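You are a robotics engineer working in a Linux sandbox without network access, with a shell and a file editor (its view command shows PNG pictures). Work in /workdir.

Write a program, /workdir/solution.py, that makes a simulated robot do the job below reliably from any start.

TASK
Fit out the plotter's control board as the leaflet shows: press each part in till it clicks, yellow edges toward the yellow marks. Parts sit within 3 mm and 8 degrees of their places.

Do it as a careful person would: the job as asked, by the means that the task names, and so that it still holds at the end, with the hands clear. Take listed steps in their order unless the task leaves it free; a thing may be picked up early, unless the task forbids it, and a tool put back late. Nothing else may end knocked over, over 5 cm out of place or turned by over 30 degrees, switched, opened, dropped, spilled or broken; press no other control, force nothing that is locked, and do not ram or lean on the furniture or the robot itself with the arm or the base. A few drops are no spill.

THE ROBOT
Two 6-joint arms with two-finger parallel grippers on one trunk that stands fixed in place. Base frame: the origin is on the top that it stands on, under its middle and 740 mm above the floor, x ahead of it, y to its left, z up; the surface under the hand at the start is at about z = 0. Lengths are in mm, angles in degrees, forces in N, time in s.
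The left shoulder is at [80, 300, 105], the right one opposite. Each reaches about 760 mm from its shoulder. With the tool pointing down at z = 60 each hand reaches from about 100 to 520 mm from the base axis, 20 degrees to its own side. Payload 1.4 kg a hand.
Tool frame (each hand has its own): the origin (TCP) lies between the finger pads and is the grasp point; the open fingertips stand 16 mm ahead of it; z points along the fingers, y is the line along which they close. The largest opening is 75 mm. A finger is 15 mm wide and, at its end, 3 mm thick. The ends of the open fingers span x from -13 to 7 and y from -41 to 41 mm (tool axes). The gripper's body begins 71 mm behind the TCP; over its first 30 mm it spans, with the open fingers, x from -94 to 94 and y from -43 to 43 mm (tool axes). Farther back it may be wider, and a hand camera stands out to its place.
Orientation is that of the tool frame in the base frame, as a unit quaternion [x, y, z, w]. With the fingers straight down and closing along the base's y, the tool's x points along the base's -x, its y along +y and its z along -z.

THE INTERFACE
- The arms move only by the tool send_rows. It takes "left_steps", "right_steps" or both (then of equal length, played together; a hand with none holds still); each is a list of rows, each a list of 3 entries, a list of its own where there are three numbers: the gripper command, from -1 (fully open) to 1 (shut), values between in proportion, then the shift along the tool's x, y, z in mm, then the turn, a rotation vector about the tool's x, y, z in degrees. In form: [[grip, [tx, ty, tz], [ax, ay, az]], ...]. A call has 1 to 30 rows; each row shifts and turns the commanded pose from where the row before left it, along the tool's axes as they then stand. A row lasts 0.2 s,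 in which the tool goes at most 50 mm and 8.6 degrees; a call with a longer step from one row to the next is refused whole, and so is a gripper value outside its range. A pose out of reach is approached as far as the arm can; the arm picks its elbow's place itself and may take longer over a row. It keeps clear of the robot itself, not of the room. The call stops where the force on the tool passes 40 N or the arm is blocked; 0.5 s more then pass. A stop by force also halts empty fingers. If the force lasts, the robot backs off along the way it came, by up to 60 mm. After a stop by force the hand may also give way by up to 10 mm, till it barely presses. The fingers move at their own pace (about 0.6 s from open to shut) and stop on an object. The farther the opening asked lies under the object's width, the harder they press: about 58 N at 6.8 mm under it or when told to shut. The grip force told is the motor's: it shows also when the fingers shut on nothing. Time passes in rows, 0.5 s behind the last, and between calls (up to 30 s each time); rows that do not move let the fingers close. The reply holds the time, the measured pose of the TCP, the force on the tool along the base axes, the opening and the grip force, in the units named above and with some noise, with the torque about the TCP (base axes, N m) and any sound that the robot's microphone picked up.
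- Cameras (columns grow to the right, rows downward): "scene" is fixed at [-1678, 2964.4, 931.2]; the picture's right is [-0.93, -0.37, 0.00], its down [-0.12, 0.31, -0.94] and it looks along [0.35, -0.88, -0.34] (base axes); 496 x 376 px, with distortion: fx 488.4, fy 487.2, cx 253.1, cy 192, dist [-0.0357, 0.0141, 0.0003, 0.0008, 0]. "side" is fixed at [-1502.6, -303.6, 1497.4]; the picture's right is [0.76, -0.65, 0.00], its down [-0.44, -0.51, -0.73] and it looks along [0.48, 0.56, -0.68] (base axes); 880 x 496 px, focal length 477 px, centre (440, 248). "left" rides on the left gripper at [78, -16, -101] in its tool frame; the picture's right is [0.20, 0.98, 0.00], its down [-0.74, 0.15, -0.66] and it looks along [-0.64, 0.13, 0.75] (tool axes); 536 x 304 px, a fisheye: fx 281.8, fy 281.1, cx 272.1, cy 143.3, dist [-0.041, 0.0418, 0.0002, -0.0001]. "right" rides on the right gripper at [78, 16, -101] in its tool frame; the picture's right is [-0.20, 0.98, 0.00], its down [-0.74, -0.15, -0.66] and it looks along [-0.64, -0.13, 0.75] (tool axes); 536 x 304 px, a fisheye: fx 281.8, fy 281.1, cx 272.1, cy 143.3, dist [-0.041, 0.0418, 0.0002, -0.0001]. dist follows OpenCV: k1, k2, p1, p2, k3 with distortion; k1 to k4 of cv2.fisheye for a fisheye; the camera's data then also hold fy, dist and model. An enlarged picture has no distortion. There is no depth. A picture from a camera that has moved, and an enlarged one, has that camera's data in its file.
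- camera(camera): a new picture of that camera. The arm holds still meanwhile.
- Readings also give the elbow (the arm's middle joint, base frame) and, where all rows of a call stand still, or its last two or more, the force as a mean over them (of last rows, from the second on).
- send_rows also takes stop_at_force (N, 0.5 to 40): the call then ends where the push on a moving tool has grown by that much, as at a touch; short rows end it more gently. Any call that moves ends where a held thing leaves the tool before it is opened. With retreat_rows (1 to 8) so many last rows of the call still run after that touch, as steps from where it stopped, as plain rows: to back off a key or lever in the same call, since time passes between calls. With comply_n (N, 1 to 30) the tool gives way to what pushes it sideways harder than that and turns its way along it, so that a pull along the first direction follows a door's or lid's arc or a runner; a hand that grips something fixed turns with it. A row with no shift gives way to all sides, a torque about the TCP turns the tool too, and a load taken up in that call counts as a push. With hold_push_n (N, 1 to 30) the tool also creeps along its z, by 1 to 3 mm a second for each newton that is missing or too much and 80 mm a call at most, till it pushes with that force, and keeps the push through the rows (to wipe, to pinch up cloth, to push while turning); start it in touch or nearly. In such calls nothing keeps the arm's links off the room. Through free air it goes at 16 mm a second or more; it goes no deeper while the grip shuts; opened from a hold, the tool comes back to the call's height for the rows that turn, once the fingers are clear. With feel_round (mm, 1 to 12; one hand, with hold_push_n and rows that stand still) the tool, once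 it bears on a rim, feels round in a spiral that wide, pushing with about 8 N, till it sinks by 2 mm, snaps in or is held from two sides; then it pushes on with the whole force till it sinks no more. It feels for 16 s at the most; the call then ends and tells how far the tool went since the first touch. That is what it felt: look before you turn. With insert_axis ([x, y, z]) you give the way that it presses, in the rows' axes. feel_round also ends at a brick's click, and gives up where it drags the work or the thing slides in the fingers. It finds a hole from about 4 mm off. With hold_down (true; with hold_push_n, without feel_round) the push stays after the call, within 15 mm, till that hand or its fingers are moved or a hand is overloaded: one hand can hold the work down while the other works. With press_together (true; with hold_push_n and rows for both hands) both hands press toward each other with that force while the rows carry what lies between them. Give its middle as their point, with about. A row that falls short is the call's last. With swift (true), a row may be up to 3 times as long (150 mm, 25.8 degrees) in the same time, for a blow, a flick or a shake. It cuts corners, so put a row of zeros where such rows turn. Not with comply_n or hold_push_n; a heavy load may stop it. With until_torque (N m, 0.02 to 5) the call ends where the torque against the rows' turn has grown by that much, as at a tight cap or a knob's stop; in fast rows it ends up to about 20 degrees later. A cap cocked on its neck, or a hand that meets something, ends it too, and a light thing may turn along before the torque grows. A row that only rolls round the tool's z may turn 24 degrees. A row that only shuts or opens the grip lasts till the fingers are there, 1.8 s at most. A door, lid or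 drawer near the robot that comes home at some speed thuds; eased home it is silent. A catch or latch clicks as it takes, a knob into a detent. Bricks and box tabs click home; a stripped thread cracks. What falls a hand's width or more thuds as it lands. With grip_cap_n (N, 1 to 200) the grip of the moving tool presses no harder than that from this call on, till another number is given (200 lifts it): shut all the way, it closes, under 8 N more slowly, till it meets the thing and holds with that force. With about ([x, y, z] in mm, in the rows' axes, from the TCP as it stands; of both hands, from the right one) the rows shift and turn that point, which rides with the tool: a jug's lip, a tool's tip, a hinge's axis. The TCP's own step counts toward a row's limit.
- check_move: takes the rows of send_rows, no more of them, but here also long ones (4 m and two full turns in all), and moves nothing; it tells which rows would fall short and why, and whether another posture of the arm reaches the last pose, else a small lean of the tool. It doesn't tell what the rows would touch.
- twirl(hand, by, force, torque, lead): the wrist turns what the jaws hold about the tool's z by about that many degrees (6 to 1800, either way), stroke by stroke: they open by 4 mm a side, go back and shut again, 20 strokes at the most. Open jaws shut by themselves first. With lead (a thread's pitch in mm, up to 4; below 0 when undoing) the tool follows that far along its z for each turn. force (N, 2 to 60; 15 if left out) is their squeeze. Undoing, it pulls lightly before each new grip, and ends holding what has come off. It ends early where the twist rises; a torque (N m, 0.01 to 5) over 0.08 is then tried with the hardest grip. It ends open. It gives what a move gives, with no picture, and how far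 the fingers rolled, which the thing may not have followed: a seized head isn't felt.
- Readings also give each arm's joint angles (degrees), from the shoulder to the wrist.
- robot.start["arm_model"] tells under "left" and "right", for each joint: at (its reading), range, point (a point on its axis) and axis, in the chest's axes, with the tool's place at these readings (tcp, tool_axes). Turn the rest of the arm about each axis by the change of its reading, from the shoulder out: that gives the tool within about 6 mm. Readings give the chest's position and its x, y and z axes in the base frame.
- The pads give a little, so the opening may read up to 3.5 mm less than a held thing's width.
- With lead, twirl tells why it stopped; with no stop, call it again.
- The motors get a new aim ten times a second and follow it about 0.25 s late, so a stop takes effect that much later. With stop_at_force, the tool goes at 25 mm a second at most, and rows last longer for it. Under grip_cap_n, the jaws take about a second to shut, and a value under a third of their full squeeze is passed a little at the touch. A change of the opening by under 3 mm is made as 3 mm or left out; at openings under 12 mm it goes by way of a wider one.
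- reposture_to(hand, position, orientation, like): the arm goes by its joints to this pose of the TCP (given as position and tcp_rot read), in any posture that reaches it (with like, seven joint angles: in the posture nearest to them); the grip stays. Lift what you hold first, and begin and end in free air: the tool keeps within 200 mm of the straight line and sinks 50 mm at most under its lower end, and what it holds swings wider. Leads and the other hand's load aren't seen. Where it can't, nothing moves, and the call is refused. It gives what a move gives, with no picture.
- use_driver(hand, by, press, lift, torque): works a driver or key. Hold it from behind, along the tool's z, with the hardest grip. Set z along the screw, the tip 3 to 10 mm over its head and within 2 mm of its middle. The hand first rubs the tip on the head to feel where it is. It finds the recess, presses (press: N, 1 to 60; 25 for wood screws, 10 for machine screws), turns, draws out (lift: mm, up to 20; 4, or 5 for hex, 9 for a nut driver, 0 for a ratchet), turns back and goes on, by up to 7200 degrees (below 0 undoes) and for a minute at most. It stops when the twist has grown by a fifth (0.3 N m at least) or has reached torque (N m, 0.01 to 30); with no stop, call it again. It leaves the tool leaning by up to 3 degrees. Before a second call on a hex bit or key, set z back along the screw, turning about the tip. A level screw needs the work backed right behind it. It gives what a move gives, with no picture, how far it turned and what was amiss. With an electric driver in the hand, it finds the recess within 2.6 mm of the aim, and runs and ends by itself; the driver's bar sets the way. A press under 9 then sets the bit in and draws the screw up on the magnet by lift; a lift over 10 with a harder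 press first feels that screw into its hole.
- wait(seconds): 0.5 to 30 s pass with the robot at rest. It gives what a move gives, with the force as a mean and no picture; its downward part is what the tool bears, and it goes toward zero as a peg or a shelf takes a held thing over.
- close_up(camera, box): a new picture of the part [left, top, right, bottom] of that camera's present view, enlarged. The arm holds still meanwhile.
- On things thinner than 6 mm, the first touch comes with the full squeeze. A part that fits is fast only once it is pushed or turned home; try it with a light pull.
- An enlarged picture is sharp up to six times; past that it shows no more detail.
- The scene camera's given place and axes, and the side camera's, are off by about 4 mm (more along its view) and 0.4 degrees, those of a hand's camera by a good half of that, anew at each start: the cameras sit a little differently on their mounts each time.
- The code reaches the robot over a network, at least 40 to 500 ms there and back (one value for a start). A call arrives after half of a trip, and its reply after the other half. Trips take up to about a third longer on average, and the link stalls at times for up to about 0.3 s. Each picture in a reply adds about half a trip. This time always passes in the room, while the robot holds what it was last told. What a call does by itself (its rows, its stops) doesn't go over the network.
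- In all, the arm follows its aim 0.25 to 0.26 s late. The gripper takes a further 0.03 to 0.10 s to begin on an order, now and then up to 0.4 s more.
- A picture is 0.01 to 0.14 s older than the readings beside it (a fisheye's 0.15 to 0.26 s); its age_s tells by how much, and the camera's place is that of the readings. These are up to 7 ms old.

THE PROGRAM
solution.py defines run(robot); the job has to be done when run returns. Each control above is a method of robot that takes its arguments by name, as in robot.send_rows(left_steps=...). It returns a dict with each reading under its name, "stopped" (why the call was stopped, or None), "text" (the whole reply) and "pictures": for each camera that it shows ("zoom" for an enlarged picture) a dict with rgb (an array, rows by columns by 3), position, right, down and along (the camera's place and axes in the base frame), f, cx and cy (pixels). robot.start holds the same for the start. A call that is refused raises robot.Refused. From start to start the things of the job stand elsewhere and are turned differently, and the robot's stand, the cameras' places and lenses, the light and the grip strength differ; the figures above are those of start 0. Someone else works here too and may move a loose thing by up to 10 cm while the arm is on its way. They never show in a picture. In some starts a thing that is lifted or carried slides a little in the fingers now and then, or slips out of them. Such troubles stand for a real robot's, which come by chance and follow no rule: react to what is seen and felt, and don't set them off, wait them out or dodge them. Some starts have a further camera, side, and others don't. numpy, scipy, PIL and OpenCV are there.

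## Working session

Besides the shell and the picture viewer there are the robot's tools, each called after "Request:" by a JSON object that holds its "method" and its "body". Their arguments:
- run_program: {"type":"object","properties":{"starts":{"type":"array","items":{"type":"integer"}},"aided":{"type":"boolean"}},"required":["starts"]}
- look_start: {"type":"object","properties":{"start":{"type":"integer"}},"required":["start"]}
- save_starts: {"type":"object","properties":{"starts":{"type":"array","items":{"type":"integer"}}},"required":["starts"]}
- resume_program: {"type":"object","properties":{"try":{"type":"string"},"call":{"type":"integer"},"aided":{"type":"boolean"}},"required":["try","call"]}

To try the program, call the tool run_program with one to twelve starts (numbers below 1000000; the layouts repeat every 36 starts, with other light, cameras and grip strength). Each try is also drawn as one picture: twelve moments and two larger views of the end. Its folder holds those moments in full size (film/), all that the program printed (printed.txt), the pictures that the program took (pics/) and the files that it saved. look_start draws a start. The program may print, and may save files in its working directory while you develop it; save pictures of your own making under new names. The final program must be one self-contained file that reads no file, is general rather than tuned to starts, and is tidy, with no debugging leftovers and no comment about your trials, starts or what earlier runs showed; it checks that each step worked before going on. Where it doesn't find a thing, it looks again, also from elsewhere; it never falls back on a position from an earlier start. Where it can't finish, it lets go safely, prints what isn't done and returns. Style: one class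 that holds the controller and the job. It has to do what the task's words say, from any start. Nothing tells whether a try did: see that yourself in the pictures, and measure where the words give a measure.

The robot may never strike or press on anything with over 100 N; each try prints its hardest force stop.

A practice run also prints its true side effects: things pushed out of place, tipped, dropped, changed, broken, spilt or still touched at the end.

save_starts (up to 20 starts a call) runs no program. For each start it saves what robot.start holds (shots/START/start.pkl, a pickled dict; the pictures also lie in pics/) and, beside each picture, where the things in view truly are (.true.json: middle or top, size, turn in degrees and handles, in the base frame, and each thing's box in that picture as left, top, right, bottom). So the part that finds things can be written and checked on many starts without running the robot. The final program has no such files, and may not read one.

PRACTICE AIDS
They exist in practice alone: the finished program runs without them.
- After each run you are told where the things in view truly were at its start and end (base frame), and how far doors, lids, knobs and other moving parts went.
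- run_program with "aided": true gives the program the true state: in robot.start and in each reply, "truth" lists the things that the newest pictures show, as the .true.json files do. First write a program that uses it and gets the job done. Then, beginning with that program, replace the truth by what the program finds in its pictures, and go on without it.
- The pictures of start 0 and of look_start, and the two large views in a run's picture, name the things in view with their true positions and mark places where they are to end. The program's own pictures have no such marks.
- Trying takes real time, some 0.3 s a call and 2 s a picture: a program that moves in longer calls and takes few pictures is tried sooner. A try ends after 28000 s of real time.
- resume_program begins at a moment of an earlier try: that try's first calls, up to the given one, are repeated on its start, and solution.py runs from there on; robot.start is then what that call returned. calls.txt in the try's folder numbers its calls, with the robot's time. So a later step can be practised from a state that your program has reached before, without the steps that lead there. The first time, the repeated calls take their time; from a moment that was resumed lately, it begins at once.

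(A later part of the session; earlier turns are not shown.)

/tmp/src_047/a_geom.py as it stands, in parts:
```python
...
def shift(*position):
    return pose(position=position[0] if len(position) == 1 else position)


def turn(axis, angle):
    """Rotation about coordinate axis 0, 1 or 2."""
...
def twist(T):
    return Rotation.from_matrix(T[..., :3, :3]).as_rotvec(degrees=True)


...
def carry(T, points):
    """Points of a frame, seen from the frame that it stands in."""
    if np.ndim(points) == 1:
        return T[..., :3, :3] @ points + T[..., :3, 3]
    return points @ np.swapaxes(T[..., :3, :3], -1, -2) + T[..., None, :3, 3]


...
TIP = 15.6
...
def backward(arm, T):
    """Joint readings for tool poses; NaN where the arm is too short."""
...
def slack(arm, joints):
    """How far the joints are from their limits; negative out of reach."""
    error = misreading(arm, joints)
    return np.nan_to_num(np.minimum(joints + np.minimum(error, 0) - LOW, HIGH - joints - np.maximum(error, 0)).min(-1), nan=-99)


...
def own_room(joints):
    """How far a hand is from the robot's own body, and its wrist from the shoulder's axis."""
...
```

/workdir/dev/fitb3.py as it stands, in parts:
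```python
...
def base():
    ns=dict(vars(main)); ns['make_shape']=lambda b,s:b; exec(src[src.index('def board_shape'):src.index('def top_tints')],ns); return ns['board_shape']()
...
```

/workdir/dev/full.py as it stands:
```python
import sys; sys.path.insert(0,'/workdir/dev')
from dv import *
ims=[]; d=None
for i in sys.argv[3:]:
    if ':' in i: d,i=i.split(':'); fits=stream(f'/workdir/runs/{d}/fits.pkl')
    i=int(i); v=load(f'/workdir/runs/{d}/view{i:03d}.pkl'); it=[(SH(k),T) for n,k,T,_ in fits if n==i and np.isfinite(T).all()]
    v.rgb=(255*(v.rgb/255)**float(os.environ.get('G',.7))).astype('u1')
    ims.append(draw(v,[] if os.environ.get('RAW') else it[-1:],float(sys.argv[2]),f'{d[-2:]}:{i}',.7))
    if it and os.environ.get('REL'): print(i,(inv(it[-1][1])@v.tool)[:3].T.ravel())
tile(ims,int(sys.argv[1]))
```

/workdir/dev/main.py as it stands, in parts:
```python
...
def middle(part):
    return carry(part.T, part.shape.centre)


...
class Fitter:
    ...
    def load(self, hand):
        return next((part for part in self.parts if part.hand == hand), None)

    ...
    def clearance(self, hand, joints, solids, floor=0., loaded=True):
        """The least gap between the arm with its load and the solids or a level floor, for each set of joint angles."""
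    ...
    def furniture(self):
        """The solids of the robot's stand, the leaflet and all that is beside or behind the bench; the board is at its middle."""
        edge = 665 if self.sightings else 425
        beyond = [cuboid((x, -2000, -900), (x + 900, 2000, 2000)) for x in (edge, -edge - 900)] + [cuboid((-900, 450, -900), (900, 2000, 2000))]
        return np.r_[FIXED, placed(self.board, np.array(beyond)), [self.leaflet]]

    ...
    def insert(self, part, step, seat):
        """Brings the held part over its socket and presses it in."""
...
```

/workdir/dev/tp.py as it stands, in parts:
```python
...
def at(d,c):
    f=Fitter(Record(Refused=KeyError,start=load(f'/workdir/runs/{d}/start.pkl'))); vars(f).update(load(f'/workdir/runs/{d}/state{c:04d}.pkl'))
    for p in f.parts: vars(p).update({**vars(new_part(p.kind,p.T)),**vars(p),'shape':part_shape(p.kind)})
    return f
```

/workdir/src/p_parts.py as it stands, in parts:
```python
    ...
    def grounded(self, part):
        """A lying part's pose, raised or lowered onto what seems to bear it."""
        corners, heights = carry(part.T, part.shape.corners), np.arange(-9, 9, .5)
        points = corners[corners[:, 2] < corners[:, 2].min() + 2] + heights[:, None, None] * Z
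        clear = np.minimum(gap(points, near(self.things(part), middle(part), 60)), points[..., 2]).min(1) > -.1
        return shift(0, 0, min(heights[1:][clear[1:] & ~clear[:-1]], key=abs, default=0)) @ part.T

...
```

```bash
cd /workdir; ls -d runs/*start28 runs/*start64 runs/*start100 runs/*start25 runs/*start61 2>/dev/null; for d in $(ls -d runs/*start28 runs/*start64 2>/dev/null | tail -2); do echo == $d; grep -v "^\[[0-9]* c[0-9]* v[0-9]*\]     " $d/log.txt | grep -i "display\|SETBACK\|DONE\|searched" | cut -c1-170 | head -24; tail -n 4 $d/log.txt | cut -c1-170; done; ls shots | tr '\n' ' '
```

```text
runs/044_start25
runs/044_start28
runs/047_start61
runs/047_start64
== runs/044_start28
[90 c45 v19] examine [ 365. -189.   12.] ['display', 'relay'] best 1.06 relay [ 362 -191   10] up[1. 0. 0.] low 2.3 y1.0 | d[16  3  2] tilt 90 yaw -64.0
[277 c115 v50] examine [53. 21. 12.] ['display'] best 0.66 NONE d[ 74 329   4] tilt 0 yaw 61.0
[294 c124 v54] examine [ 107. -207.   12.] ['display'] best 0.19 NONE d[128 101   4] tilt 0 yaw 61.0
[294 c125 v55] examine [65.  3. 12.] ['display'] best 0.37 NONE d[ 86 311   4] tilt 0 yaw 61.0
[312 c133 v58] examine [119. 342.  12.] ['display'] best 0.80 display [110 346  19] up[-0.1  0.9 -0.4] low 1.9 y1.0 | d[131 654  11] tilt 0 yaw 61.0
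[318 c137 v61]   study FAILED display [110 346  19] up[-0.1  0.9 -0.4] low 1.9 y1.0 | d[131 654  11] tilt 0 yaw 61.0
[318 c138 v62] examine [ 107. -204.   12.] ['display'] best 0.00 NONE d[128 104   4] tilt 0 yaw 61.0
[328 c141 v63] examine [ 56. -15.  12.] ['display'] best 0.64 NONE d[ 77 293   4] tilt 0 yaw 61.0
[334 c144 v64] examine [107. 213.  12.] ['display'] best 0.53 NONE d[128 521   4] tilt 0 yaw 61.0
[339 c147 v65] examine [44.  3. 12.] ['display'] best 0.43 NONE d[ 65 311   4] tilt 0 yaw 61.0
[345 c150 v66] examine [122. 330.  12.] ['display'] best 0.44 NONE d[143 638   4] tilt 0 yaw 61.0
[352 c153 v67] examine [74. 21. 12.] ['display'] best 0.61 NONE d[ 95 329   4] tilt 0 yaw 61.0
[368 c159 v70] examine [53. 21. 12.] ['display'] best 0.58 NONE d[ 74 329   4] tilt 0 yaw 61.0
[374 c161 v71] examine [224. 549.  12.] ['display'] best 0.55 NONE d[245 857   4] tilt 0 yaw 61.0
[381 c163 v72] examine [65.  3. 12.] ['display'] best 0.34 NONE d[ 86 311   4] tilt 0 yaw 61.0
[386 c166 v73] examine [ 110. -261.   12.] ['display'] best 0.25 NONE d[131  47   4] tilt 0 yaw 61.0
[410 c175 v76] examine [ 110. -282.   12.] ['display'] best 0.46 NONE d[131  26   4] tilt 0 yaw 61.0
[418 c178 v77] examine [ 110. -261.   12.] ['display'] best 0.27 NONE d[131  47   4] tilt 0 yaw 61.0
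[428 c182 v78] examine [ 62. -18.  12.] ['display'] best 0.44 NONE d[ 83 290   4] tilt 0 yaw 61.0
[435 c187 v81] examine [44.  3. 12.] ['display'] best 0.63 NONE d[ 65 311   4] tilt 0 yaw 61.0
[435 c188 v82] examine [ 107. -381.   12.] ['display'] best 0.00 NONE d[128 -73   4] tilt 0 yaw 61.0
[452 c194 v85] examine [65.  3. 12.] ['display'] best 0.49 NONE d[ 86 311   4] tilt 0 yaw 61.0
[472 c205 v92] examine [104. 384.  12.] ['display'] best 0.30 NONE d[125 692   4] tilt 0 yaw 61.0
[484 c210 v95] examine [35. 30. 12.] ['display'] best 0.86 NONE d[ 56 338   4] tilt 0 yaw 61.0
[6851 c3120 v1171]     bear [ -0.  -0. -14.] [ 0.3  0.2 -7.1] [0.0, 0.4, 6.9]
[6863 c3128 v1172]   confirm 11 True fit 0.77 col 0.62 yel 0 sh 1.00 n145 d[18  1  1] tilt 0 yaw -42.0
[6867 c3129 v1172] DONE [0, 2, 3, 4, 5, 6, 7, 8, 9, 10, 11]
[6867 c3129 v1172] END cpu 1415 real 6433 mem 448
== runs/047_start64
[96 c56 v24] examine [ 369. -187.   12.] ['display', 'relay'] best 1.18 relay [ 366 -187   10] up[ 1. -0.  0.] low 2.2 y1.0 | d[20  7  2] tilt 90 yaw -64.0
[224 c107 v46] examine [63. -3. 12.] ['display'] best 0.45 NONE d[ 84 305   4] tilt 0 yaw 61.0
[246 c114 v49] examine [54. 15. 12.] ['display'] best 0.39 NONE d[ 75 323   4] tilt 0 yaw 61.0
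[261 c120 v52] examine [ 54. -21.  12.] ['display'] best 0.20 NONE d[ 75 287   4] tilt 0 yaw 61.0
[279 c127 v55] examine [ -11. -313.   12.] ['display'] best 0.97 display [   2 -310   13] up[-0. -0.  1.] low 4.1 y1.0 | d[23 -2  5] tilt 0 yaw 61.0
[301 c133 v57]   study ok display [   3 -308   12] up[-0. -0.  1.] low 3.0 y2.5 | d[24  0  4] tilt 0 yaw 61.0
[301 c133 v57] searched; missing {} holders [0, 1]
[313 c137 v58]   SETBACK Setback('the part is not where it was') ['fetch', 'take', 'track']
[334 c147 v64] searched; missing {} holders [0, 1]
[394 c190 v73] STEP 1 display cpu 90 real 834
[394 c190 v73]   shove display [   3 -308   12] up[-0. -0.  1.] low 3.0 y2.5 | d[24  0  4] tilt 0 yaw 61.0
[417 c196 v73]   SETBACK Setback('the display is out of reach') ['fetch', 'shove', 'best_push']
[417 c196 v73] STEP 1 display cpu 98 real 868
[417 c196 v73]   shove display [   3 -308   12] up[-0. -0.  1.] low 3.0 y2.5 | d[24  0  4] tilt 0 yaw 61.0
[425 c198 v73]   SETBACK Setback('the display is out of reach') ['fetch', 'shove', 'best_push']
[425 c198 v73] STEP 1 display cpu 104 real 879
[425 c198 v73]   shove display [   3 -308   12] up[-0. -0.  1.] low 3.0 y2.5 | d[24  0  4] tilt 0 yaw 61.0
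[433 c200 v73]   SETBACK Setback('the display is out of reach') ['fetch', 'shove', 'best_push']
[433 c200 v73] STEP 1 display cpu 110 real 890
[433 c200 v73]   shove display [   3 -308   12] up[-0. -0.  1.] low 3.0 y2.5 | d[24  0  4] tilt 0 yaw 61.0
[442 c202 v73]   SETBACK Setback('the display is out of reach') ['fetch', 'shove', 'best_push']
[442 c202 v73] STEP 1 display cpu 117 real 903
[442 c202 v73]   shove display [   3 -308   12] up[-0. -0.  1.] low 3.0 y2.5 | d[24  0  4] tilt 0 yaw 61.0
[449 c204 v73]   SETBACK Setback('the display is out of reach') ['fetch', 'shove', 'best_push']
[2086 c1202 v260]   SETBACK Setback('the arm was stopped on its way') ['fetch', 'shove', 'travel', 'follow']
[2087 c1203 v260] GAVE UP 11
[2090 c1204 v260] DONE [0, 2, 3, 4, 5, 6, 7, 8, 9, 10]
[2090 c1204 v260] END cpu 380 real 2711 mem 440
0 1 10 11 12 128 13 14 15 16 17 18 19 2 20 3 32 33 34 35 4 5 56 6 7 8 9 92 
```

```bash
cd /workdir; cat src/n_look.py; sed -n 1,215p src/o_survey.py
```

```text
    # ------------------------------------------------------------ the cameras

    def eye(self, hand):
        return self.tool(hand) @ self.mount[hand]

    def picture(self, hand, target=None, radius=0.):
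        """The hand camera's whole view, or a close-up of a ball round the target."""
        if target is None:
            picture = self.robot.camera(camera=hand)['pictures'][hand]
        else:
            point = carry(inv(self.eye(hand)), target)
            half = np.clip(self.lens[hand].focal[0] * radius / norm(point), 36, HEIGHT / 2)
            middle = np.clip(pixels(self.lens[hand], point), half, self.lens[hand].size - half)
            picture = self.robot.close_up(camera=hand, box=np.r_[middle - half, middle + half].tolist())['pictures']['zoom']
        view = Record(hand=hand, rgb=picture['rgb'], lens=lens_of(picture), width=self.width(hand), gain=self.gain[hand],
                      joints=self.joints(hand), cache={},
                      blockers=np.r_[gripper_solids(hand, 0)[:9], self.arm_solids(OTHER[hand]), self.arm_solids(hand)[-1:], FIXED[:3]])
        return self.update(view)

    def update(self, view):
        """Places a view by the latest calibration."""
        view.tool = forward(self.arm[view.hand], view.joints)
        view.blockers[:9] = placed(view.tool, gripper_solids(view.hand, round(view.width, 1))[:9])
        view.eye = view.tool @ self.mount[view.hand]
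        return view

    def postures(self, hand, eyes):
        """The free joint angles that put the camera at some of these poses."""
        joints = backward(self.arm[hand], eyes @ inv(self.mount[hand]))
        joints = joints[slack(self.arm[hand], joints) > 4][:300]
        return joints[self.clearance(hand, joints, self.surroundings(hand), 45) > 12]

    def vantages(self, hand, target, distance, heights=(35, 80), count=1500, pan=0):
        """Free joint angles at which the camera has the target well before its fingers, or by up to pan to one side."""
        height, bearing, roll, aside = self.random.uniform((heights[0], 0, 0, -pan), (heights[1], 360, 360, pan), (count, 4)).T
        return self.postures(hand, shift(target) @ turn(2, bearing) @ turn(1, 90 + height) @ shift(0, 0, -distance)
                             @ turn(2, roll) @ turn(1, aside) @ turn(0, -14))

    def sees(self, hand, joints, points):
        """Which points the camera has in plain view at these joint angles."""
        eye = forward(self.arm[hand], joints) @ self.mount[hand]
        local = carry(inv(eye), points)
        seen = (local[:, 2] > 50) & within(self.lens[hand], pixels(self.lens[hand], local), 5)
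        solids = np.r_[self.arm_solids(hand, joints)[[*range(9), -1]], FIXED, [self.leaflet], self.arm_solids(OTHER[hand])[8:]]
        seen[seen] = ~hidden(eye[:3, 3], points[seen], solids, 2)
        return seen

    # ------------------------------------------------------------ calibration

    def calibrate_mount(self, hand):
        """Finds where the camera sits on the hand from the look of the open fingers."""
        self.set_width(hand, OPEN)
        view = self.picture(hand, carry(self.tool(hand), 5 * Z), 56)
        fingers = finger_outline(view.width, self.mount[hand][:3, 3])
        starts = view.tool @ shift(3 * grid(range(-2, 3), range(-2, 3), range(-4, 5, 2)) @ self.mount[hand][:3, :3].T)
        fit = max((refine(fingers, [view], belief(view.tool, 4, .15), start, (10, 8, 5, 3, 2, 2)) for start in starts),
                  key=lambda found: found.fit)
        if fit.fit > .55:
            self.mount[hand] = inv(fit.T) @ view.eye
        return fit.fit > .55

    def note_board(self, view, board):
        """Takes a sight of the board into the arms' errors and the board's place."""
        self.sightings.append((view.hand, view.joints, inv(view.eye) @ board))
        seen = {hand: [s for s in self.sightings if s[0] == hand] for hand in SIDE}

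        def misfit(x):
            errors = []
            for hand, own in zip(SIDE, x[3:].reshape(2, -1)):
                errors.append((own - USUAL_ERRORS) / ERROR_SPREAD)
                if seen[hand]:
                    _, joints, boards = map(np.array, zip(*seen[hand]))
                    boards = forward(arm_model(hand, own), joints) @ self.mount[hand] @ boards
                    errors.append((difference(boards, shift(*x[:2], BOARD_TOP) @ turn(2, x[2])) / np.repeat([1, .22], 3)).ravel())
            return np.concatenate(errors)

        guess = np.r_[board[:2, 3], twist(board)[2], self.arm['left'].errors, self.arm['right'].errors]
        x = least_squares(misfit, guess, loss='soft_l1', f_scale=2, max_nfev=15, x_scale='jac').x
        self.board = shift(*x[:2], BOARD_TOP) @ turn(2, x[2])
        self.leaflet = placed(self.board, LEAFLET_ZONE)
        self.arm = {hand: arm_model(hand, own) for hand, own in zip(SIDE, x[3:].reshape(2, -1))}
        self.update(view)

    def sight_board(self, view, spreads):
        """Looks for the board in a view, and learns from it if it shows well."""
        shape = board_shape()
        for angle in (0, 0, 0) if self.sightings else (0, 40, -40, 0, 20, -20, 55, -55):
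            start = swarm(*top_tints(shape, M.pcb), [view], self.board @ turn(2, angle), spreads, self.random, size=2000, rounds=8)
            found = refine(shape, [view], belief(start, 30, 10), reaches=(8, 6, 4, 3, 2, 2))
            if found.fit > .58 and found.count > 600:
                self.note_board(view, found.T)
                return True
        return False

    def draw_in(self, hand):
        """Takes a hand up and back before the arm turns, as nothing is known yet of what is round it."""
        self.anchor(hand)
        self.follow(hand, np.array([np.r_[self.joints(hand)[0], PARKED[1:]], PARKED]))

    def look_out(self, hand):
        """Takes a first look at the board, from between the arms if it shows from there."""
        for heading in (0, 20, -20, -35):
            joints = LOOKOUT + (heading, 0, 0, 0, 0, 0)
            if heading >= 0 or self.clearance(hand, joints, self.furniture()) > 0:
                self.travel(hand, joints)
                self.overviews.append(self.picture(hand))
                if self.sight_board(self.overviews[-1], (25, 25, 12, 3, 3, 4) if self.sightings else (50, 150, 10, 2, 2, 8)):
                    return True
        self.park(hand)
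        return False

    def calibrate_arm(self, hand):
        """Looks at the board from postures that are unlike each other."""
        self.park(OTHER[hand])
        for distance in (270, 210, 300, 200, 260, 240, 280, 330):
            earlier = np.array([joints for by, joints, _ in self.sightings if by == hand])
            options = self.vantages(hand, self.board[:3, 3], distance)
            if len(earlier) < 5 and len(options):
                novelty = norm((options[:, None] - earlier) * (1, 1, 1, 1, 1, .4)).min(1)
                with suppress(Setback):
                    self.travel(hand, options[np.argmax(novelty - 15 * self.effort(hand, options))])
                    self.overviews.append(self.picture(hand, self.board[:3, 3], 150))
                    self.sight_board(self.overviews[-1], (6, 6, 5, 1, 1, 1))
                    self.overviews[-1].cache.clear()
                    if distance > 250:
                        self.overviews.append(self.picture(hand))
        self.park(hand)

    def calibrate(self):
        for hand in SIDE:
            mounted = self.calibrate_mount(hand)
            self.draw_in(hand)
            if not mounted:
                self.calibrate_mount(hand)
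        waiting = list(SIDE)
        for hand in 2 * waiting:
            if hand in waiting and self.look_out(hand):
                self.calibrate_arm(hand)
                waiting.remove(hand)
        if waiting:
            raise Setback('the board is not to be seen')
    # ------------------------------------------------------------ finding things

    def loose(self):
        return [part for part in self.parts if not part.hand and part.step is None]

    def forget(self, part):
        self.parts = [other for other in self.parts if other is not part]

    def lying(self, but=None):
        """The solids of the parts that no hand holds."""
        return np.concatenate([np.zeros((0, FACES, 4)), *(placed(part.T, part.shape.solids) for part in self.parts
                                                          if part is not but and not part.hand)])

    def things(self, but=None):
        """The solids of all that lies on the bench, with the hollow under the board."""
        board = np.r_[board_shape().solids, [cuboid((*-HALF_BOARD, -BOARD_TOP), (*HALF_BOARD, 0))]]
        return np.concatenate([placed(self.board, board), self.lying(but),
                               *(placed(T, holder_shape(number).solids) for number, T in self.holders.items())])

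    def masked(self, view, but=None, with_board=True):
        """The view with the board and all parts but one as things that may hide others."""
        held = [placed(self.tool(part.hand) @ part.held, part.shape.solids) for part in self.parts if part.hand and part is not but]
        board = placed(self.board @ shift(-3 * Z), board_shape().solids[:int(with_board)])
        return Record(**{**vars(view), 'blockers': np.concatenate([view.blockers, self.lying(but), board, *held])})

    def place_leaflet(self, views):
        guess = self.board @ shift(0, 215, -BOARD_TOP) @ turn(0, 64)
        start = swarm(*leaflet_tints(), views, guess, (100, 30, 1, .3, .3, 6), self.random, self.board, 1200, 8)
        found = refine(leaflet_shape(), views, belief(start, (15, 15, 1), (.3, .3, 4)), reaches=(8, 6, 4, 3, 2))
        if found.fit > .35 and found.count > 150:
            self.leaflet = placed(found.T, cuboid((-215, -5, -130), (215, 302, 4)))
        return found.fit > .5 and found.count > 150

    def place_holder(self, number, views):
        shape = holder_shape(number)
        guess = self.holders.get(number, self.board @ shift(540 * number - 270, 0, -BOARD_TOP))
        views = [view for view in views if shows(view, guess[None, :3, 3] + grid((-40, 40), (-60, 60), (5,))).sum() > 1][-4:]
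        if not views:
            return False
        start = swarm(*top_tints(shape, M.pink), views, guess, (40, 40, 1, .2, .2, 14), self.random, size=1000)
        found = refine(shape, views, belief(start, (10, 10, 1), (.3, .3, 5)), reaches=(6, 4, 3, 2))
        if found.fit > .4 and found.count > 300:
            self.holders[number] = shift(*found.T[:2, 3], 0) @ turn(2, twist(found.T)[2])
        return found.fit > .5 and found.count > 300

    def spots(self):
        """Where the middle of a part may be, and how likely that is."""
        spots, (x, y, _) = carry(self.board, SPOTS).astype('f4'), np.abs(SPOTS).T
        for T in self.holders.values():
            spots[(np.abs(carry(inv(T), spots)[:, :2]) < (88, 60)).all(1), 2] += 10
        spots[(x < 112) & (y < 75), 2] += BOARD_TOP
        reach = np.hypot(spots[:, 0] - 60, np.abs(spots[:, 1]) - 300)
        return spots, (reach < 720) * (gap(spots, FIXED) > -8) * np.exp(-.5 * (x / 420) ** 2 - (y / 270) ** 4)

    def overlook(self, wanted, enlarged):
        """Takes a wide picture of the spots that are wanted most, or its two halves enlarged."""
        spots, best = self.spots()[0], (0, None, None)
        points = spots[self.random.choice(len(spots), 250, p=wanted / wanted.sum())]
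        for hand in SIDE:
            targets = points[self.random.integers(len(points), size=1500)]
            bearing, roll, height, distance, aside = self.random.uniform((0, 0, 50, 280, -30), (360, 360, 90, 420, 30), (1500, 5)).T
            eyes = shift(targets) @ turn(2, bearing) @ turn(1, 90 + height) @ shift(-distance[:, None] * Z) @ turn(2, roll)
            for joints in self.postures(hand, eyes @ turn(1, aside * enlarged) @ turn(0, -10))[:40]:
                eye = (forward(self.arm[hand], joints) @ self.mount[hand])[:3, 3]
                gain = self.sees(hand, joints, points[norm(points - eye) < 1.8 * eye[2]]).sum() / (12 + self.effort(hand, joints))
                best = max(best, (gain, hand, joints), key=lambda option: option[0])
        _, hand, joints = best
        if hand is None:
            raise Setback('there is no place to look from')
        self.park(OTHER[hand])
        self.travel(hand, joints)
        if enlarged:
            return [self.picture(hand, carry(self.eye(hand), np.array([x, 0., 300])), 300) for x in (-130, 130)]
        return [self.picture(hand)]

    def view_cost(self, hand, joints, point, earlier):
        """How badly a point shows from a posture; also when that is too much like earlier lines of sight."""
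        sight = point - (forward(self.arm[hand], joints) @ self.mount[hand])[:3, 3]
        alike = max((unit(sight) @ unit(point - eye) for eye in earlier), default=0)
        hidden_share = 1 - self.sees(hand, joints, point + grid((-22, 22), (-22, 22), (8,))).mean()
        return 40 * hidden_share + max(norm(sight) - 240, 0) / 15 + 40 * max(unit(sight)[2] + .62, 0) + 60 * max(alike - .75, 0)

    def face(self, point, earlier=()):
        """Brings a camera to where it sees a point well, unless one is there. Returns its hand."""
        options = [(self.view_cost(hand, self.joints(hand), point, earlier), hand, None) for hand in SIDE]
        if min(options)[0] < 4:
            return min(options)[1]
        for (pan, count), hand, distance in itertools.product(((0, 500), (40, 8000)), SIDE, (205, 270, 340)):
            if pan and min(option[0] for option in options) < 25:
                break
            postures = self.vantages(hand, point, distance, (42, 75), count, pan)
            for joints in postures[np.argsort(self.effort(hand, postures) + self.random.uniform(0, 2, len(postures)))[:14]]:
                options.append((self.view_cost(hand, joints, point, earlier) + self.effort(hand, joints) + 1, hand, joints))
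        _, hand, joints = min(options, key=lambda option: option[0])
        if joints is not None:
            self.park(OTHER[hand])
            self.travel(hand, joints)
        return hand

    def plausible(self, kind, found, view):
        """Whether a fitted pose is one in which a part may lie, rather than a likeness on the leaflet or the robot."""
        shape, eye = part_shape(kind), view.eye[:3, 3]
        centre, rays = carry(found.T, shape.centre), carry(found.T, shape.corners) - eye
        masks = (hidden(eye, eye + rays * (eye[2] / -rays[:, 2:]), self.leaflet[None], 2).mean() > .6
                 or hidden(eye, centre[None], self.furniture(), -4)[0])
        return found.good and -9 < lowest(shape, found.T) < 36 and (found.score > 1.15 or not masks)

    def examine(self, point, kinds, earlier):
        """Takes a close look at a clue. Returns the part that is there, if any, and where the camera was.
        A clear find displaces a weak one at the same place."""
        view = self.masked(self.picture(self.face(point, earlier), point, 42))
        places = {kind: densest(kind, view, point) for kind in kinds}
        for guesses in [(kind, point) for kind in kinds], [(kind, place) for kind, place in places.items() if norm(place - point) > 8]:
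            fits = [(kind, hypotheses(kind, view, place)[0]) for kind, place in guesses]
            for kind, found in sorted(fits, key=lambda entry: -entry[1].score)[:1]:
                part = new_part(kind, found.T)
                rivals = [other for other in self.parts if gap(middle(part), placed(other.T, other.shape.solids)) < 2 and not other.hand]
                bars = [max(other.score + .15, 1.05) if other.step is None else np.inf for other in rivals]
                if self.plausible(kind, found, view) and found.score > max([(kind in PLAIN) * (.92 - .015 * self.setbacks), *bars]):
                    for other in rivals:
                        self.forget(other)
                    note(part, found, view, part)
                    self.parts.append(part)
                    return part, view.eye[:3, 3]
        return None, view.eye[:3, 3]

    def study(self, part):
        """Looks at a part from other sides, till two views agree on its pose. Forgets it if it isn't there."""
        eyes = [part.view.eye[:3, 3]]
        for _ in range(3):
            view = self.masked(self.picture(self.face(middle(part), eyes), middle(part), part.shape.radius + 16), part)
            eyes.append(view.eye[:3, 3])
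            fresh = hypotheses(part.kind, view, middle(part))[:3] + [rated(part.shape, view, part.T, 3, 4)]
            new, old = max(((new, rated(part.shape, part.view, new.T, 3, 3)) for new in fresh),
                           key=lambda pair: pair[0].score + pair[1].score)
            if self.plausible(part.kind, new, view):
                first, part.yellow = (old, part.view) if old.good else (new, view), 1.
                note(part, *first, belief(new.T, 30, 30))
                if old.good:
                    note(part, new, view, loosened(part, 1.5, .5))
                    part.sure = True
                    return
        self.forget(part)

    def missing(self):
        return Counter(kind for kind, _, _ in STEPS) - Counter(part.kind for part in self.parts)

    def leads(self, sheets, least):
        """The spots where missing parts seem to be, each with the kinds that it may be."""
        spots, chance = self.spots()
        maps = {kind: clue_map(sheets, kind) * (chance > 0) for kind in self.missing()}
        for part in self.parts:
            for values in maps.values():
                values[norm(spots[:, :2] - middle(part)[:2]) < part.shape.radius * (.6 if part.sure else 1.2)] = 0
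        for point, kinds, _ in self.misses:
            for kind in maps.keys() & kinds:
                maps[kind][norm(spots - point) < 20] *= .55
        leads = []
        for kind, values in maps.items():
            k = values.argmax()
            if values[k] > least:
                leads.append((spots[k].astype(float), [other for other in maps if maps[other][k] >= .6 * values[k]], values[k]))
        return leads

    def nearness(self, point, earlier=()):
        return min(self.view_cost(hand, self.joints(hand), point, earlier) for hand in SIDE)

    def search(self, around=None, rounds=16):
        """Looks over the bench till all parts are found, first of all round a given point.
        Where some stay missing, half of the false leads are kept in mind for the next search."""
        spots, chance = self.spots()
        if around is not None:
            chance = chance * (.02 + np.exp(-.5 * (norm(spots - around) / 70) ** 2))
        views, self.overviews = [self.update(view) for view in self.overviews], []
        furniture = [partial(self.place_holder, number) for number in (0, 1)] + [self.place_leaflet] * bool(views)
        sheets, seen = [], np.zeros(len(spots))
        for count in range(rounds):
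            if count or not views:
                with suppress(Setback):
                    views += self.overlook(chance * .15 ** seen, count > 5)
            wide = [view for view in views if view.lens.bend is not None]
            furniture = [place for place in furniture if not (wide and place(wide))]
            for view in views[len(sheets):]:
                sheets.append(chart(view, self.spots()[0], self.board, np.r_[FIXED[3:], [self.leaflet - (0, 0, 0, 6)]]))
                strike(sheets[-1], self.lying())
                seen[sheets[-1].index] += 1
            while sheets and self.follow_lead(sheets, max(.4 - .035 * count, .1)):
                pass
            if not self.missing():
                self.misses = []
                return
        self.misses = self.misses[::2]

    def follow_lead(self, sheets, least):
        """Takes the handiest close look that is due. Tells whether there was one."""
        looks = [(self.nearness(point) - 10 * strength, point, kinds, None) for point, kinds, strength in self.leads(sheets, least)]
        looks += [(self.nearness(middle(part), [part.view.eye[:3, 3]]), middle(part), None, part) for part in self.loose() if not part.sure]
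        if not looks:
            return False
        _, point, kinds, part = min(looks, key=lambda look: look[0])
        try:
            if part:
                self.study(part)
                if part.sure:
                    for sheet in sheets:
                        strike(sheet, placed(part.T, part.shape.solids))
                else:
                    self.misses.append((point, [part.kind], part.view.eye[:3, 3]))
            else:
                found, eye = self.examine(point, kinds, [eye for other, _, eye in self.misses if norm(other - point) < 25])
                self.misses.append((point, [] if found else kinds, eye))
        except Setback:
            self.forget(part)
            self.misses.append((point, list(KINDS), point + Z))
        return True
```

```bash
cd /workdir; grep -n "RANGE\|def slack\|def own_room\|def arm_points\|def backward\|def arm_model\|def links\|def body_points\|def room" -A0 src/*.py; sed -n '/^def arm_model/,/^def paced/p' src/a_geom.py | head -130; cat dev/tp.py; python3 - <<'E'
import pickle
s=pickle.load(open('/workdir/shots/0/start.pkl','rb'))
for j in s['arm_model']['right']['joints'] if 'joints' in s['arm_model']['right'] else []: print(j)
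print({k:v for k,v in s['arm_model']['right'].items() if k!='joints'})
E
```

```text
src/a_geom.py:159:def arm_model(hand, errors=np.zeros(14)):
--
src/a_geom.py:172:def links(arm, joints):
--
src/a_geom.py:186:def backward(arm, T):
--
src/a_geom.py:205:def slack(arm, joints):
--
src/a_geom.py:260:def body_points(hand):
--
src/a_geom.py:274:def own_room(joints):
--
src/a_geom.py:291:def arm_points(arm, joints):
--
src/h_grasp.py:78:def room(hand, tools, widths, solids):
def arm_model(hand, errors=np.zeros(14)):
    """An arm with given errors: its joints' offsets, the give of three joints under load, and its base's shift and tilt."""
    return Record(hand=hand, side=SIDE[hand], errors=errors,
                  base=shift(errors[9:12] + (60, 300 * SIDE[hand], 105)) @ spin([*errors[12:], 0]))


def misreading(arm, joints):
    """How far the joints truly stand from their readings."""
    lean, fore, pitch = np.moveaxis(np.radians(np.cumsum(joints[..., 1:4], -1) - (0, 107, 90)), -1, 0)
    loads = np.cumsum([1.3 * np.cos(pitch), 4.3 * np.cos(fore), 7.1 * np.sin(lean)], 0)[::-1]
    return arm.errors[:6] + np.moveaxis(loads, 0, -1) * arm.errors[6:9] @ np.eye(6)[1:4]


def links(arm, joints):
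    """Frames of the upper arm, forearm, wrist and tool."""
    s, q = arm.side, np.moveaxis(joints + misreading(arm, joints), -1, 0)
    upper = arm.base @ turn(2, -s * q[0]) @ shift(20, 0, 0) @ turn(1, q[1])
    fore = upper @ shift(0, 0, 264) @ turn(1, q[2] - 90)
    wrist = fore @ shift(245, 0, 60) @ turn(1, q[3])
    tool = wrist @ shift(74, 0, 0) @ turn(2, s * (q[4] - 90)) @ turn(0, -s * q[5]) @ FLANGE
    return upper, fore, wrist, tool


def forward(arm, joints):
    return links(arm, joints)[3]


def backward(arm, T):
    """Joint readings for tool poses; NaN where the arm is too short."""
    s, flange = arm.side, inv(arm.base) @ T @ inv(FLANGE)
    x, y, z = np.moveaxis(flange[..., :3, 3], -1, 0)
    heading = np.degrees(np.arctan2(y, x))
    M = turn(2, -heading) @ flange
    yaw = np.degrees(np.arcsin(np.clip(M[..., 1, 0], -1, 1)))
    pitch = np.arctan2(-M[..., 2, 0], M[..., 0, 0])
    pitch += 2 * np.pi * (pitch < -1.75)
    roll = np.degrees(np.arctan2(-M[..., 1, 2], M[..., 1, 1]))
    r, z = np.hypot(x, y) - 20 - 74 * np.cos(pitch), z + 74 * np.sin(pitch)
    cosine = (264 ** 2 + r * r + z * z - 245 ** 2 - 60 ** 2) / (2 * 264 * np.hypot(r, z))
    lean = np.arctan2(r, z) - np.arccos(np.where(np.abs(cosine) > 1, np.nan, cosine))
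    fore = np.arctan2(264 * np.cos(lean) - z, r - 264 * np.sin(lean)) + np.arctan2(60, 245)
    lean, fore, pitch = np.degrees([lean, fore, pitch])
    true = np.stack([-s * heading, lean, fore - lean + 90, pitch - fore, 90 + s * yaw, -s * roll], -1)
    return true - misreading(arm, true - misreading(arm, true - arm.errors[:6]))


def slack(arm, joints):
    """How far the joints are from their limits; negative out of reach."""
    error = misreading(arm, joints)
    return np.nan_to_num(np.minimum(joints + np.minimum(error, 0) - LOW, HIGH - joints - np.maximum(error, 0)).min(-1), nan=-99)


def jacobian(arm, joints):
    """For each joint, how the fingertips shift with one degree of it."""
    tips = carry(forward(arm, joints[..., None, :] + .01 * np.eye(7, 6)), 10 * Z)
    return (tips[..., :6, :] - tips[..., 6:, :]) / .01


def strength(arm, joints, direction=Z):
    """How hard the fingertips can push along a line before the soft joints give too far."""
    rates = jacobian(arm, joints)
    give = rates @ direction / STIFFNESS
    return np.minimum(np.minimum(13.5 / np.abs(give).max(-1), 120 / norm((give[..., None] * rates).sum(-2))), 35)


def paced(arm, start, goal, speed):
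from dv import *
up=lambda T:T[2,:3]
from harness import NAMES
def state(n):
    st=load(glob.glob(f'/workdir/runs/03[23]_start{n}/start.pkl')[0] if glob.glob(f'/workdir/runs/03[23]_start{n}/start.pkl') else sorted(glob.glob(f'/workdir/runs/02[4-9]_start{n}/start.pkl'))[-1])
    f=Fitter(Record(start=st,Refused=KeyError)); vars(f).update(load(f'/workdir/dev/states/{n}.pkl'))
    for p in f.parts: vars(p).update({**vars(new_part(p.kind,p.T)),**vars(p),'shape':part_shape(p.kind)})
    return f
if __name__=='__main__':
  print({k:len(grasps(k).cost) for k in KINDS})
  for n in map(int,sys.argv[1:]):
    f=state(n); out=[]; t=time.time(); f.parts_=list(f.parts)
    for step,(kind,x,y) in enumerate(STEPS):
        goals=f.board@seats_of(kind,x,y); ch=[p for p in f.loose() if p.kind==kind]
        if not ch: out.append(f'{kind[:4]}:none'); continue
        rel=f.relays(ch[0],goals); (c,h,w),p=min(((f.pickup(p,goals,rel),p) for p in ch),key=lambda a:a[0][0])
        out.append(f'{kind[:4]}:{c:.0f}'+(str(middle(p).round().astype(int).tolist())+'%.1f'%p.T[2,2] if c>80 else '')); p.T=goals[0]; p.step=step
    print(n,' '.join(out),'%.0fs'%(time.time()-t),flush=True)
def at(d,c):
    f=Fitter(Record(Refused=KeyError,start=load(f'/workdir/runs/{d}/start.pkl'))); vars(f).update(load(f'/workdir/runs/{d}/state{c:04d}.pkl'))
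    for p in f.parts: vars(p).update({**vars(new_part(p.kind,p.T)),**vars(p),'shape':part_shape(p.kind)})
    return f
{'at': [0.43, 26.23, 0.0, 73.53, 81.88, 89.52, -0.34], 'range': [[-148.0, 173.0], [-88.0, 118.0], [0.0, 0.0], [2.0, 175.0], [-88.0, 88.0], [2.0, 178.0], [-118.0, 118.0]], 'point': [[60.0, -300.0, -40.9], [80.0, -299.8, 0.0], [80.0, -299.8, 0.0], [196.7, -298.9, 236.8], [448.3, -297.0, 254.4], [485.7, -296.8, 179.3], [445.2, -296.8, 145.2]], 'axis': [[0.0, 0.0, 1.0], [-0.0075, 1.0, 0.0], [0.0, 0.0, 0.0], [-0.0075, 1.0, 0.0], [-0.0075, 1.0, 0.0], [-0.9996, -0.0075, 0.0288], [-0.0288, 0.0082, -0.9996]], 'slides': [False, False, False, False, False, False, False], 'tcp': [397.4, -296.3, 15.5], 'tool_axes': [[-0.9995, -0.0135, 0.0287], [-0.0132, 0.9999, 0.0086], [-0.0288, 0.0082, -0.9996]]}
```

```bash
cd /workdir/dev; RAW=1 python3 full.py 3 0.9 047_start64:54 55 56 57 58 59; ls ../runs/047_start64/state* | head -5
```

```text
../runs/047_start64/state0133.pkl
../runs/047_start64/state0147.pkl
../runs/047_start64/state0167.pkl
../runs/047_start64/state0190.pkl
../runs/047_start64/state0196.pkl
```

View /tmp/a.png

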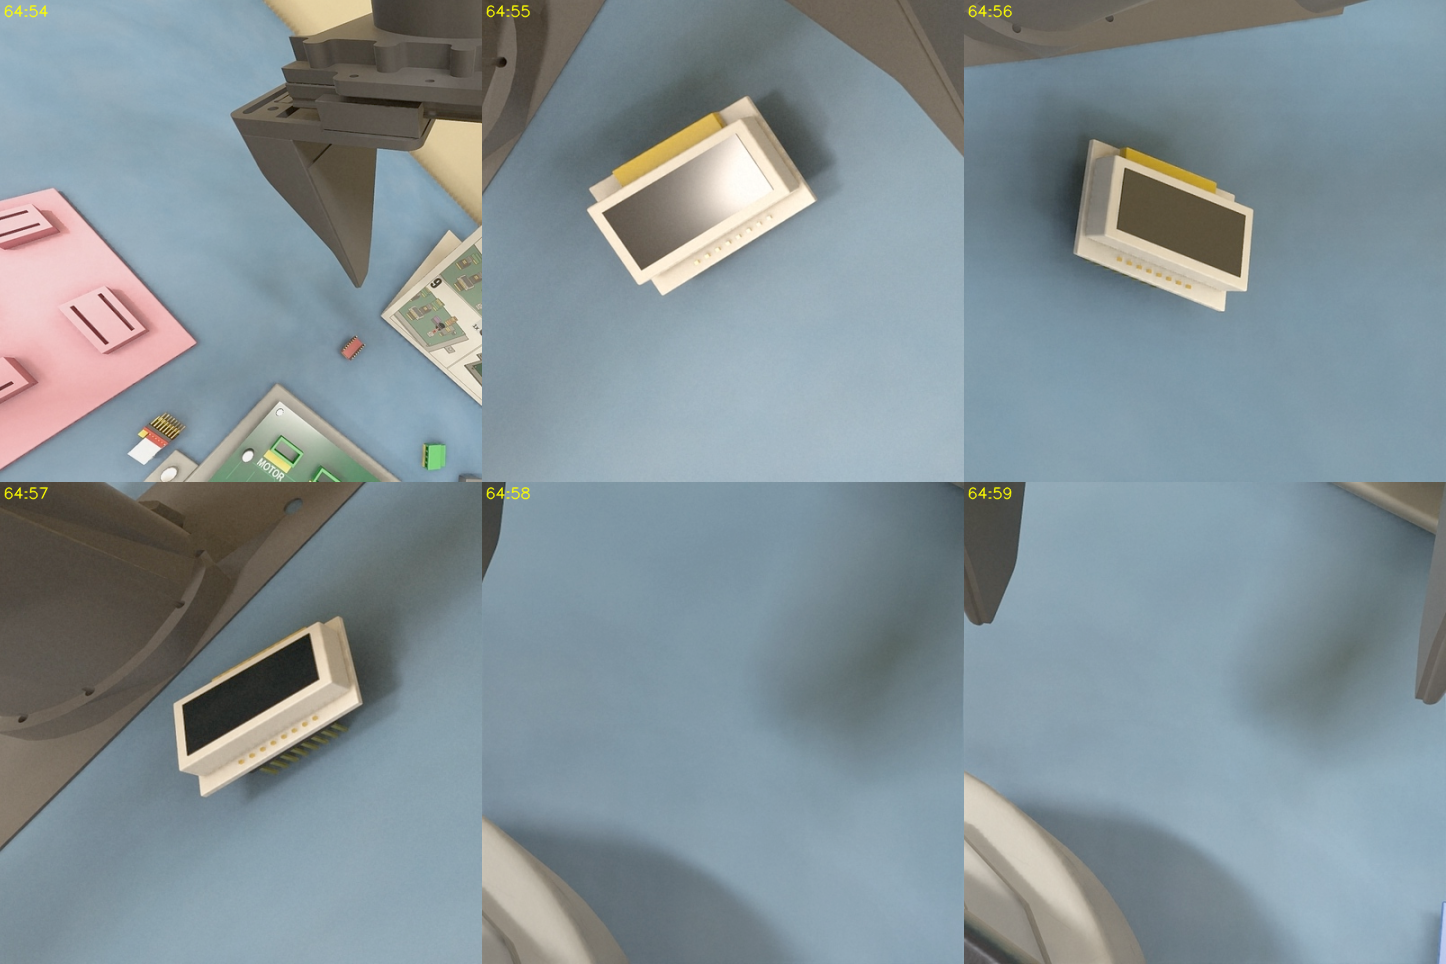

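```bash
cd /workdir; sed -n '/^def body_points/,$p' src/a_geom.py; grep -n "^LOW\|^HIGH\|^TIP\|^FLANGE" src/a_geom.py; cat > /tmp/r28.py <<'E'
import sys; sys.path.insert(0,'/workdir/dev')
from tp import *
f=at('047_start64',190)
p=[q for q in f.parts if q.kind=='display'][0]
print(middle(p), f.board[:3,3], twist(f.board), f.arm['right'].base[:3,3], f.arm['right'].errors.round(1))
T=f.grounded(p); c=carry(T,p.shape.corners); print(c.min(0),c.max(0))
rng=np.random.default_rng(0); n=200000
hand='right'
for name,pt in (('top',np.r_[middle(p)[:2],c[:,2].max()+4]),('side+y',middle(p)+(-12,28,0)),('out',middle(p)+(-12,-40,0))):
    bearing,tilt,roll=rng.uniform(0,(360,85,360),(n,3)).T
    tools=shift(pt)@turn(2,bearing)@turn(1,180-tilt)@turn(2,roll)@shift(-1,0,-TIP)
    j=backward(f.arm[hand],tools); s=slack(f.arm[hand],j); k=np.nonzero(s>2)[0]
    print(name,'reach',len(k))
    if len(k):
        k=k[:3000]
        o=own_room(j[k]); cl=f.clearance(hand,j[k],f.furniture(),-99)
        print(' own',np.percentile(o,[0,50,90,100]).round(),'clear',np.percentile(cl,[0,50,90,100]).round(), 'tilt',np.percentile(tilt[k],[0,50,100]).round())
        for b in np.argsort(-cl)[:4]: print('  ',j[k[b]].round(),o[b].round(),cl[b].round(),tilt[k[b]].round())
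E
python3 /tmp/r28.py
```

```text
def body_points(hand):
    y = -18 * SIDE[hand]
    return np.r_[grid(np.linspace(-96, 13, 5), (-43, 0, 43), (-64, -92)), grid((-96, -13), (-31, 31), (-115, -150)),
                 grid((20, 50), (y,), (-120,)), grid((72, 112), (y - 20, y + 20), (-96, -138))]


# The balls (middle and radius) that the robot keeps apart, for its left side: in the hand, and in the body and upper arm.
HAND_BALLS = np.array([(-5, 38, 0, 14), (-5, -38, 0, 14), (-10, 38, -54, 25), (-10, -38, -54, 25), (-43, 0, -72, 65),
                       (-82, 0, -147, 38), (85, -20, -112, 20)])
BODY_BALLS = np.array([(52, 300, 48, 53), (70, 300, 140, 43), (60, 372, 32, 46), (60, 230, 32, 49), (-16, 0, 15, 70), (-20, 0, 100, 43),
                       (52, -300, 48, 53), (70, -300, 140, 43), (60, -230, 32, 49)])
ARM_BALLS = np.array([(0, 0, 5, 52), (0, 0, 75, 42), (0, 0, 140, 42), (0, 0, 210, 42)])


def own_room(joints):
    """How far a hand is from the robot's own body, and its wrist from the shoulder's axis."""
    arm = arm_model('left')
    upper, _, wrist, tool = links(arm, joints)
    middles = carry(tool, HAND_BALLS[:, :3])[..., None, :]
    gaps = [(norm(middles - carry(T, balls[:, :3])[..., None, :, :]) - balls[:, 3] - HAND_BALLS[:, 3:]).min((-1, -2))
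            for T, balls in ((np.eye(4), BODY_BALLS), (upper, ARM_BALLS))]
    return np.min([*gaps, norm(carry(inv(arm.base) @ wrist, 74 * X)[..., :2]) - 50], 0)


def apart(hand, joints, others):
    """How far the robot takes a hand to be from the other one, in the nearest of several postures of that one."""
    own, other = (carry(forward(arm_model(side), angles), HAND_BALLS[:, :3] * (1, SIDE[side], 1))
                  for side, angles in ((hand, joints), (OTHER[hand], others)))
    return (norm(own[:, None, :, None] - other[:, None]) - HAND_BALLS[:, 3:] - HAND_BALLS[:, 3]).min((1, 2, 3))


def arm_points(arm, joints):
    """Points along the middle of the arm's links."""
    upper, fore, wrist, tool = links(arm, joints)
    along = np.linspace(0, 1, 6)[:, None]
    return np.concatenate([carry(upper, along * (0, 0, 264)), carry(fore, along * (205, 0, 0) + (40, 0, 60)),
                           carry(wrist, along[::5] * (74, 0, 0)), carry(tool, np.array([(-44., 0, -125)]))], -2)
151:LOW = np.array([-148., -88, 26, -88, 2, -118])
152:HIGH = np.array([173., 118, 175, 88, 178, 118])
154:FLANGE = pose([[0, 0, 1], [0, 1, 0], [-1, 0, 0]], (166.3, 0, -44))
156:TIP = 15.6
[   2.7 -307.8   11.6] [242.8 -65.8  18. ] [  0.    0.  -89.1] [  57.9 -301.1  105.9] [ 0.7 -0.8 -0.3 -5.5 -1.2 -0.   0.1  0.1  0.1 -2.1 -1.1  0.9 -0.5 -0.2]
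[ -19.4 -331.5   -0. ] [  24.4 -283.9   17.5]
top reach 81839
 own [-110.  -65.  -34.   -5.] clear [-110.  -65.  -34.   -5.] tilt [ 0. 45. 85.]
   [167.  36. 128.  86.  78. -34.] -5.0 -5.0 65.0
   [-136.   28.  134.   85.  114.   60.] -5.0 -5.0 63.0
   [164.  37. 128.  85.  77. -32.] -7.0 -7.0 65.0
   [159.  30. 131.  84.  74. -43.] -7.0 -7.0 61.0
side+y reach 95544
 own [-105.  -58.  -26.    8.] clear [-105.  -58.  -26.    2.] tilt [ 0. 40. 85.]
   [138.  29. 130.  84.  71. -57.] 2.0 2.0 59.0
   [167.  38. 124.  86.  85. -34.] 2.0 2.0 62.0
   [161.  35. 126.  83.  87. -19.] 2.0 2.0 58.0
   [162.  36. 125.  86.  82. -42.] 2.0 2.0 61.0
out reach 93440
 own [-110.  -56.  -22.   12.] clear [-110.  -56.  -22.   11.] tilt [ 0. 43. 85.]
   [163.  39. 130.  85.  59. -60.] 12.0 11.0 72.0
   [-137.   28.  127.   84.  106.   52.] 9.0 9.0 54.0
   [-132.   27.  128.   85.  109.   59.] 9.0 9.0 54.0
   [154.  40. 133.  84.  56. -66.] 11.0 8.0 74.0
```

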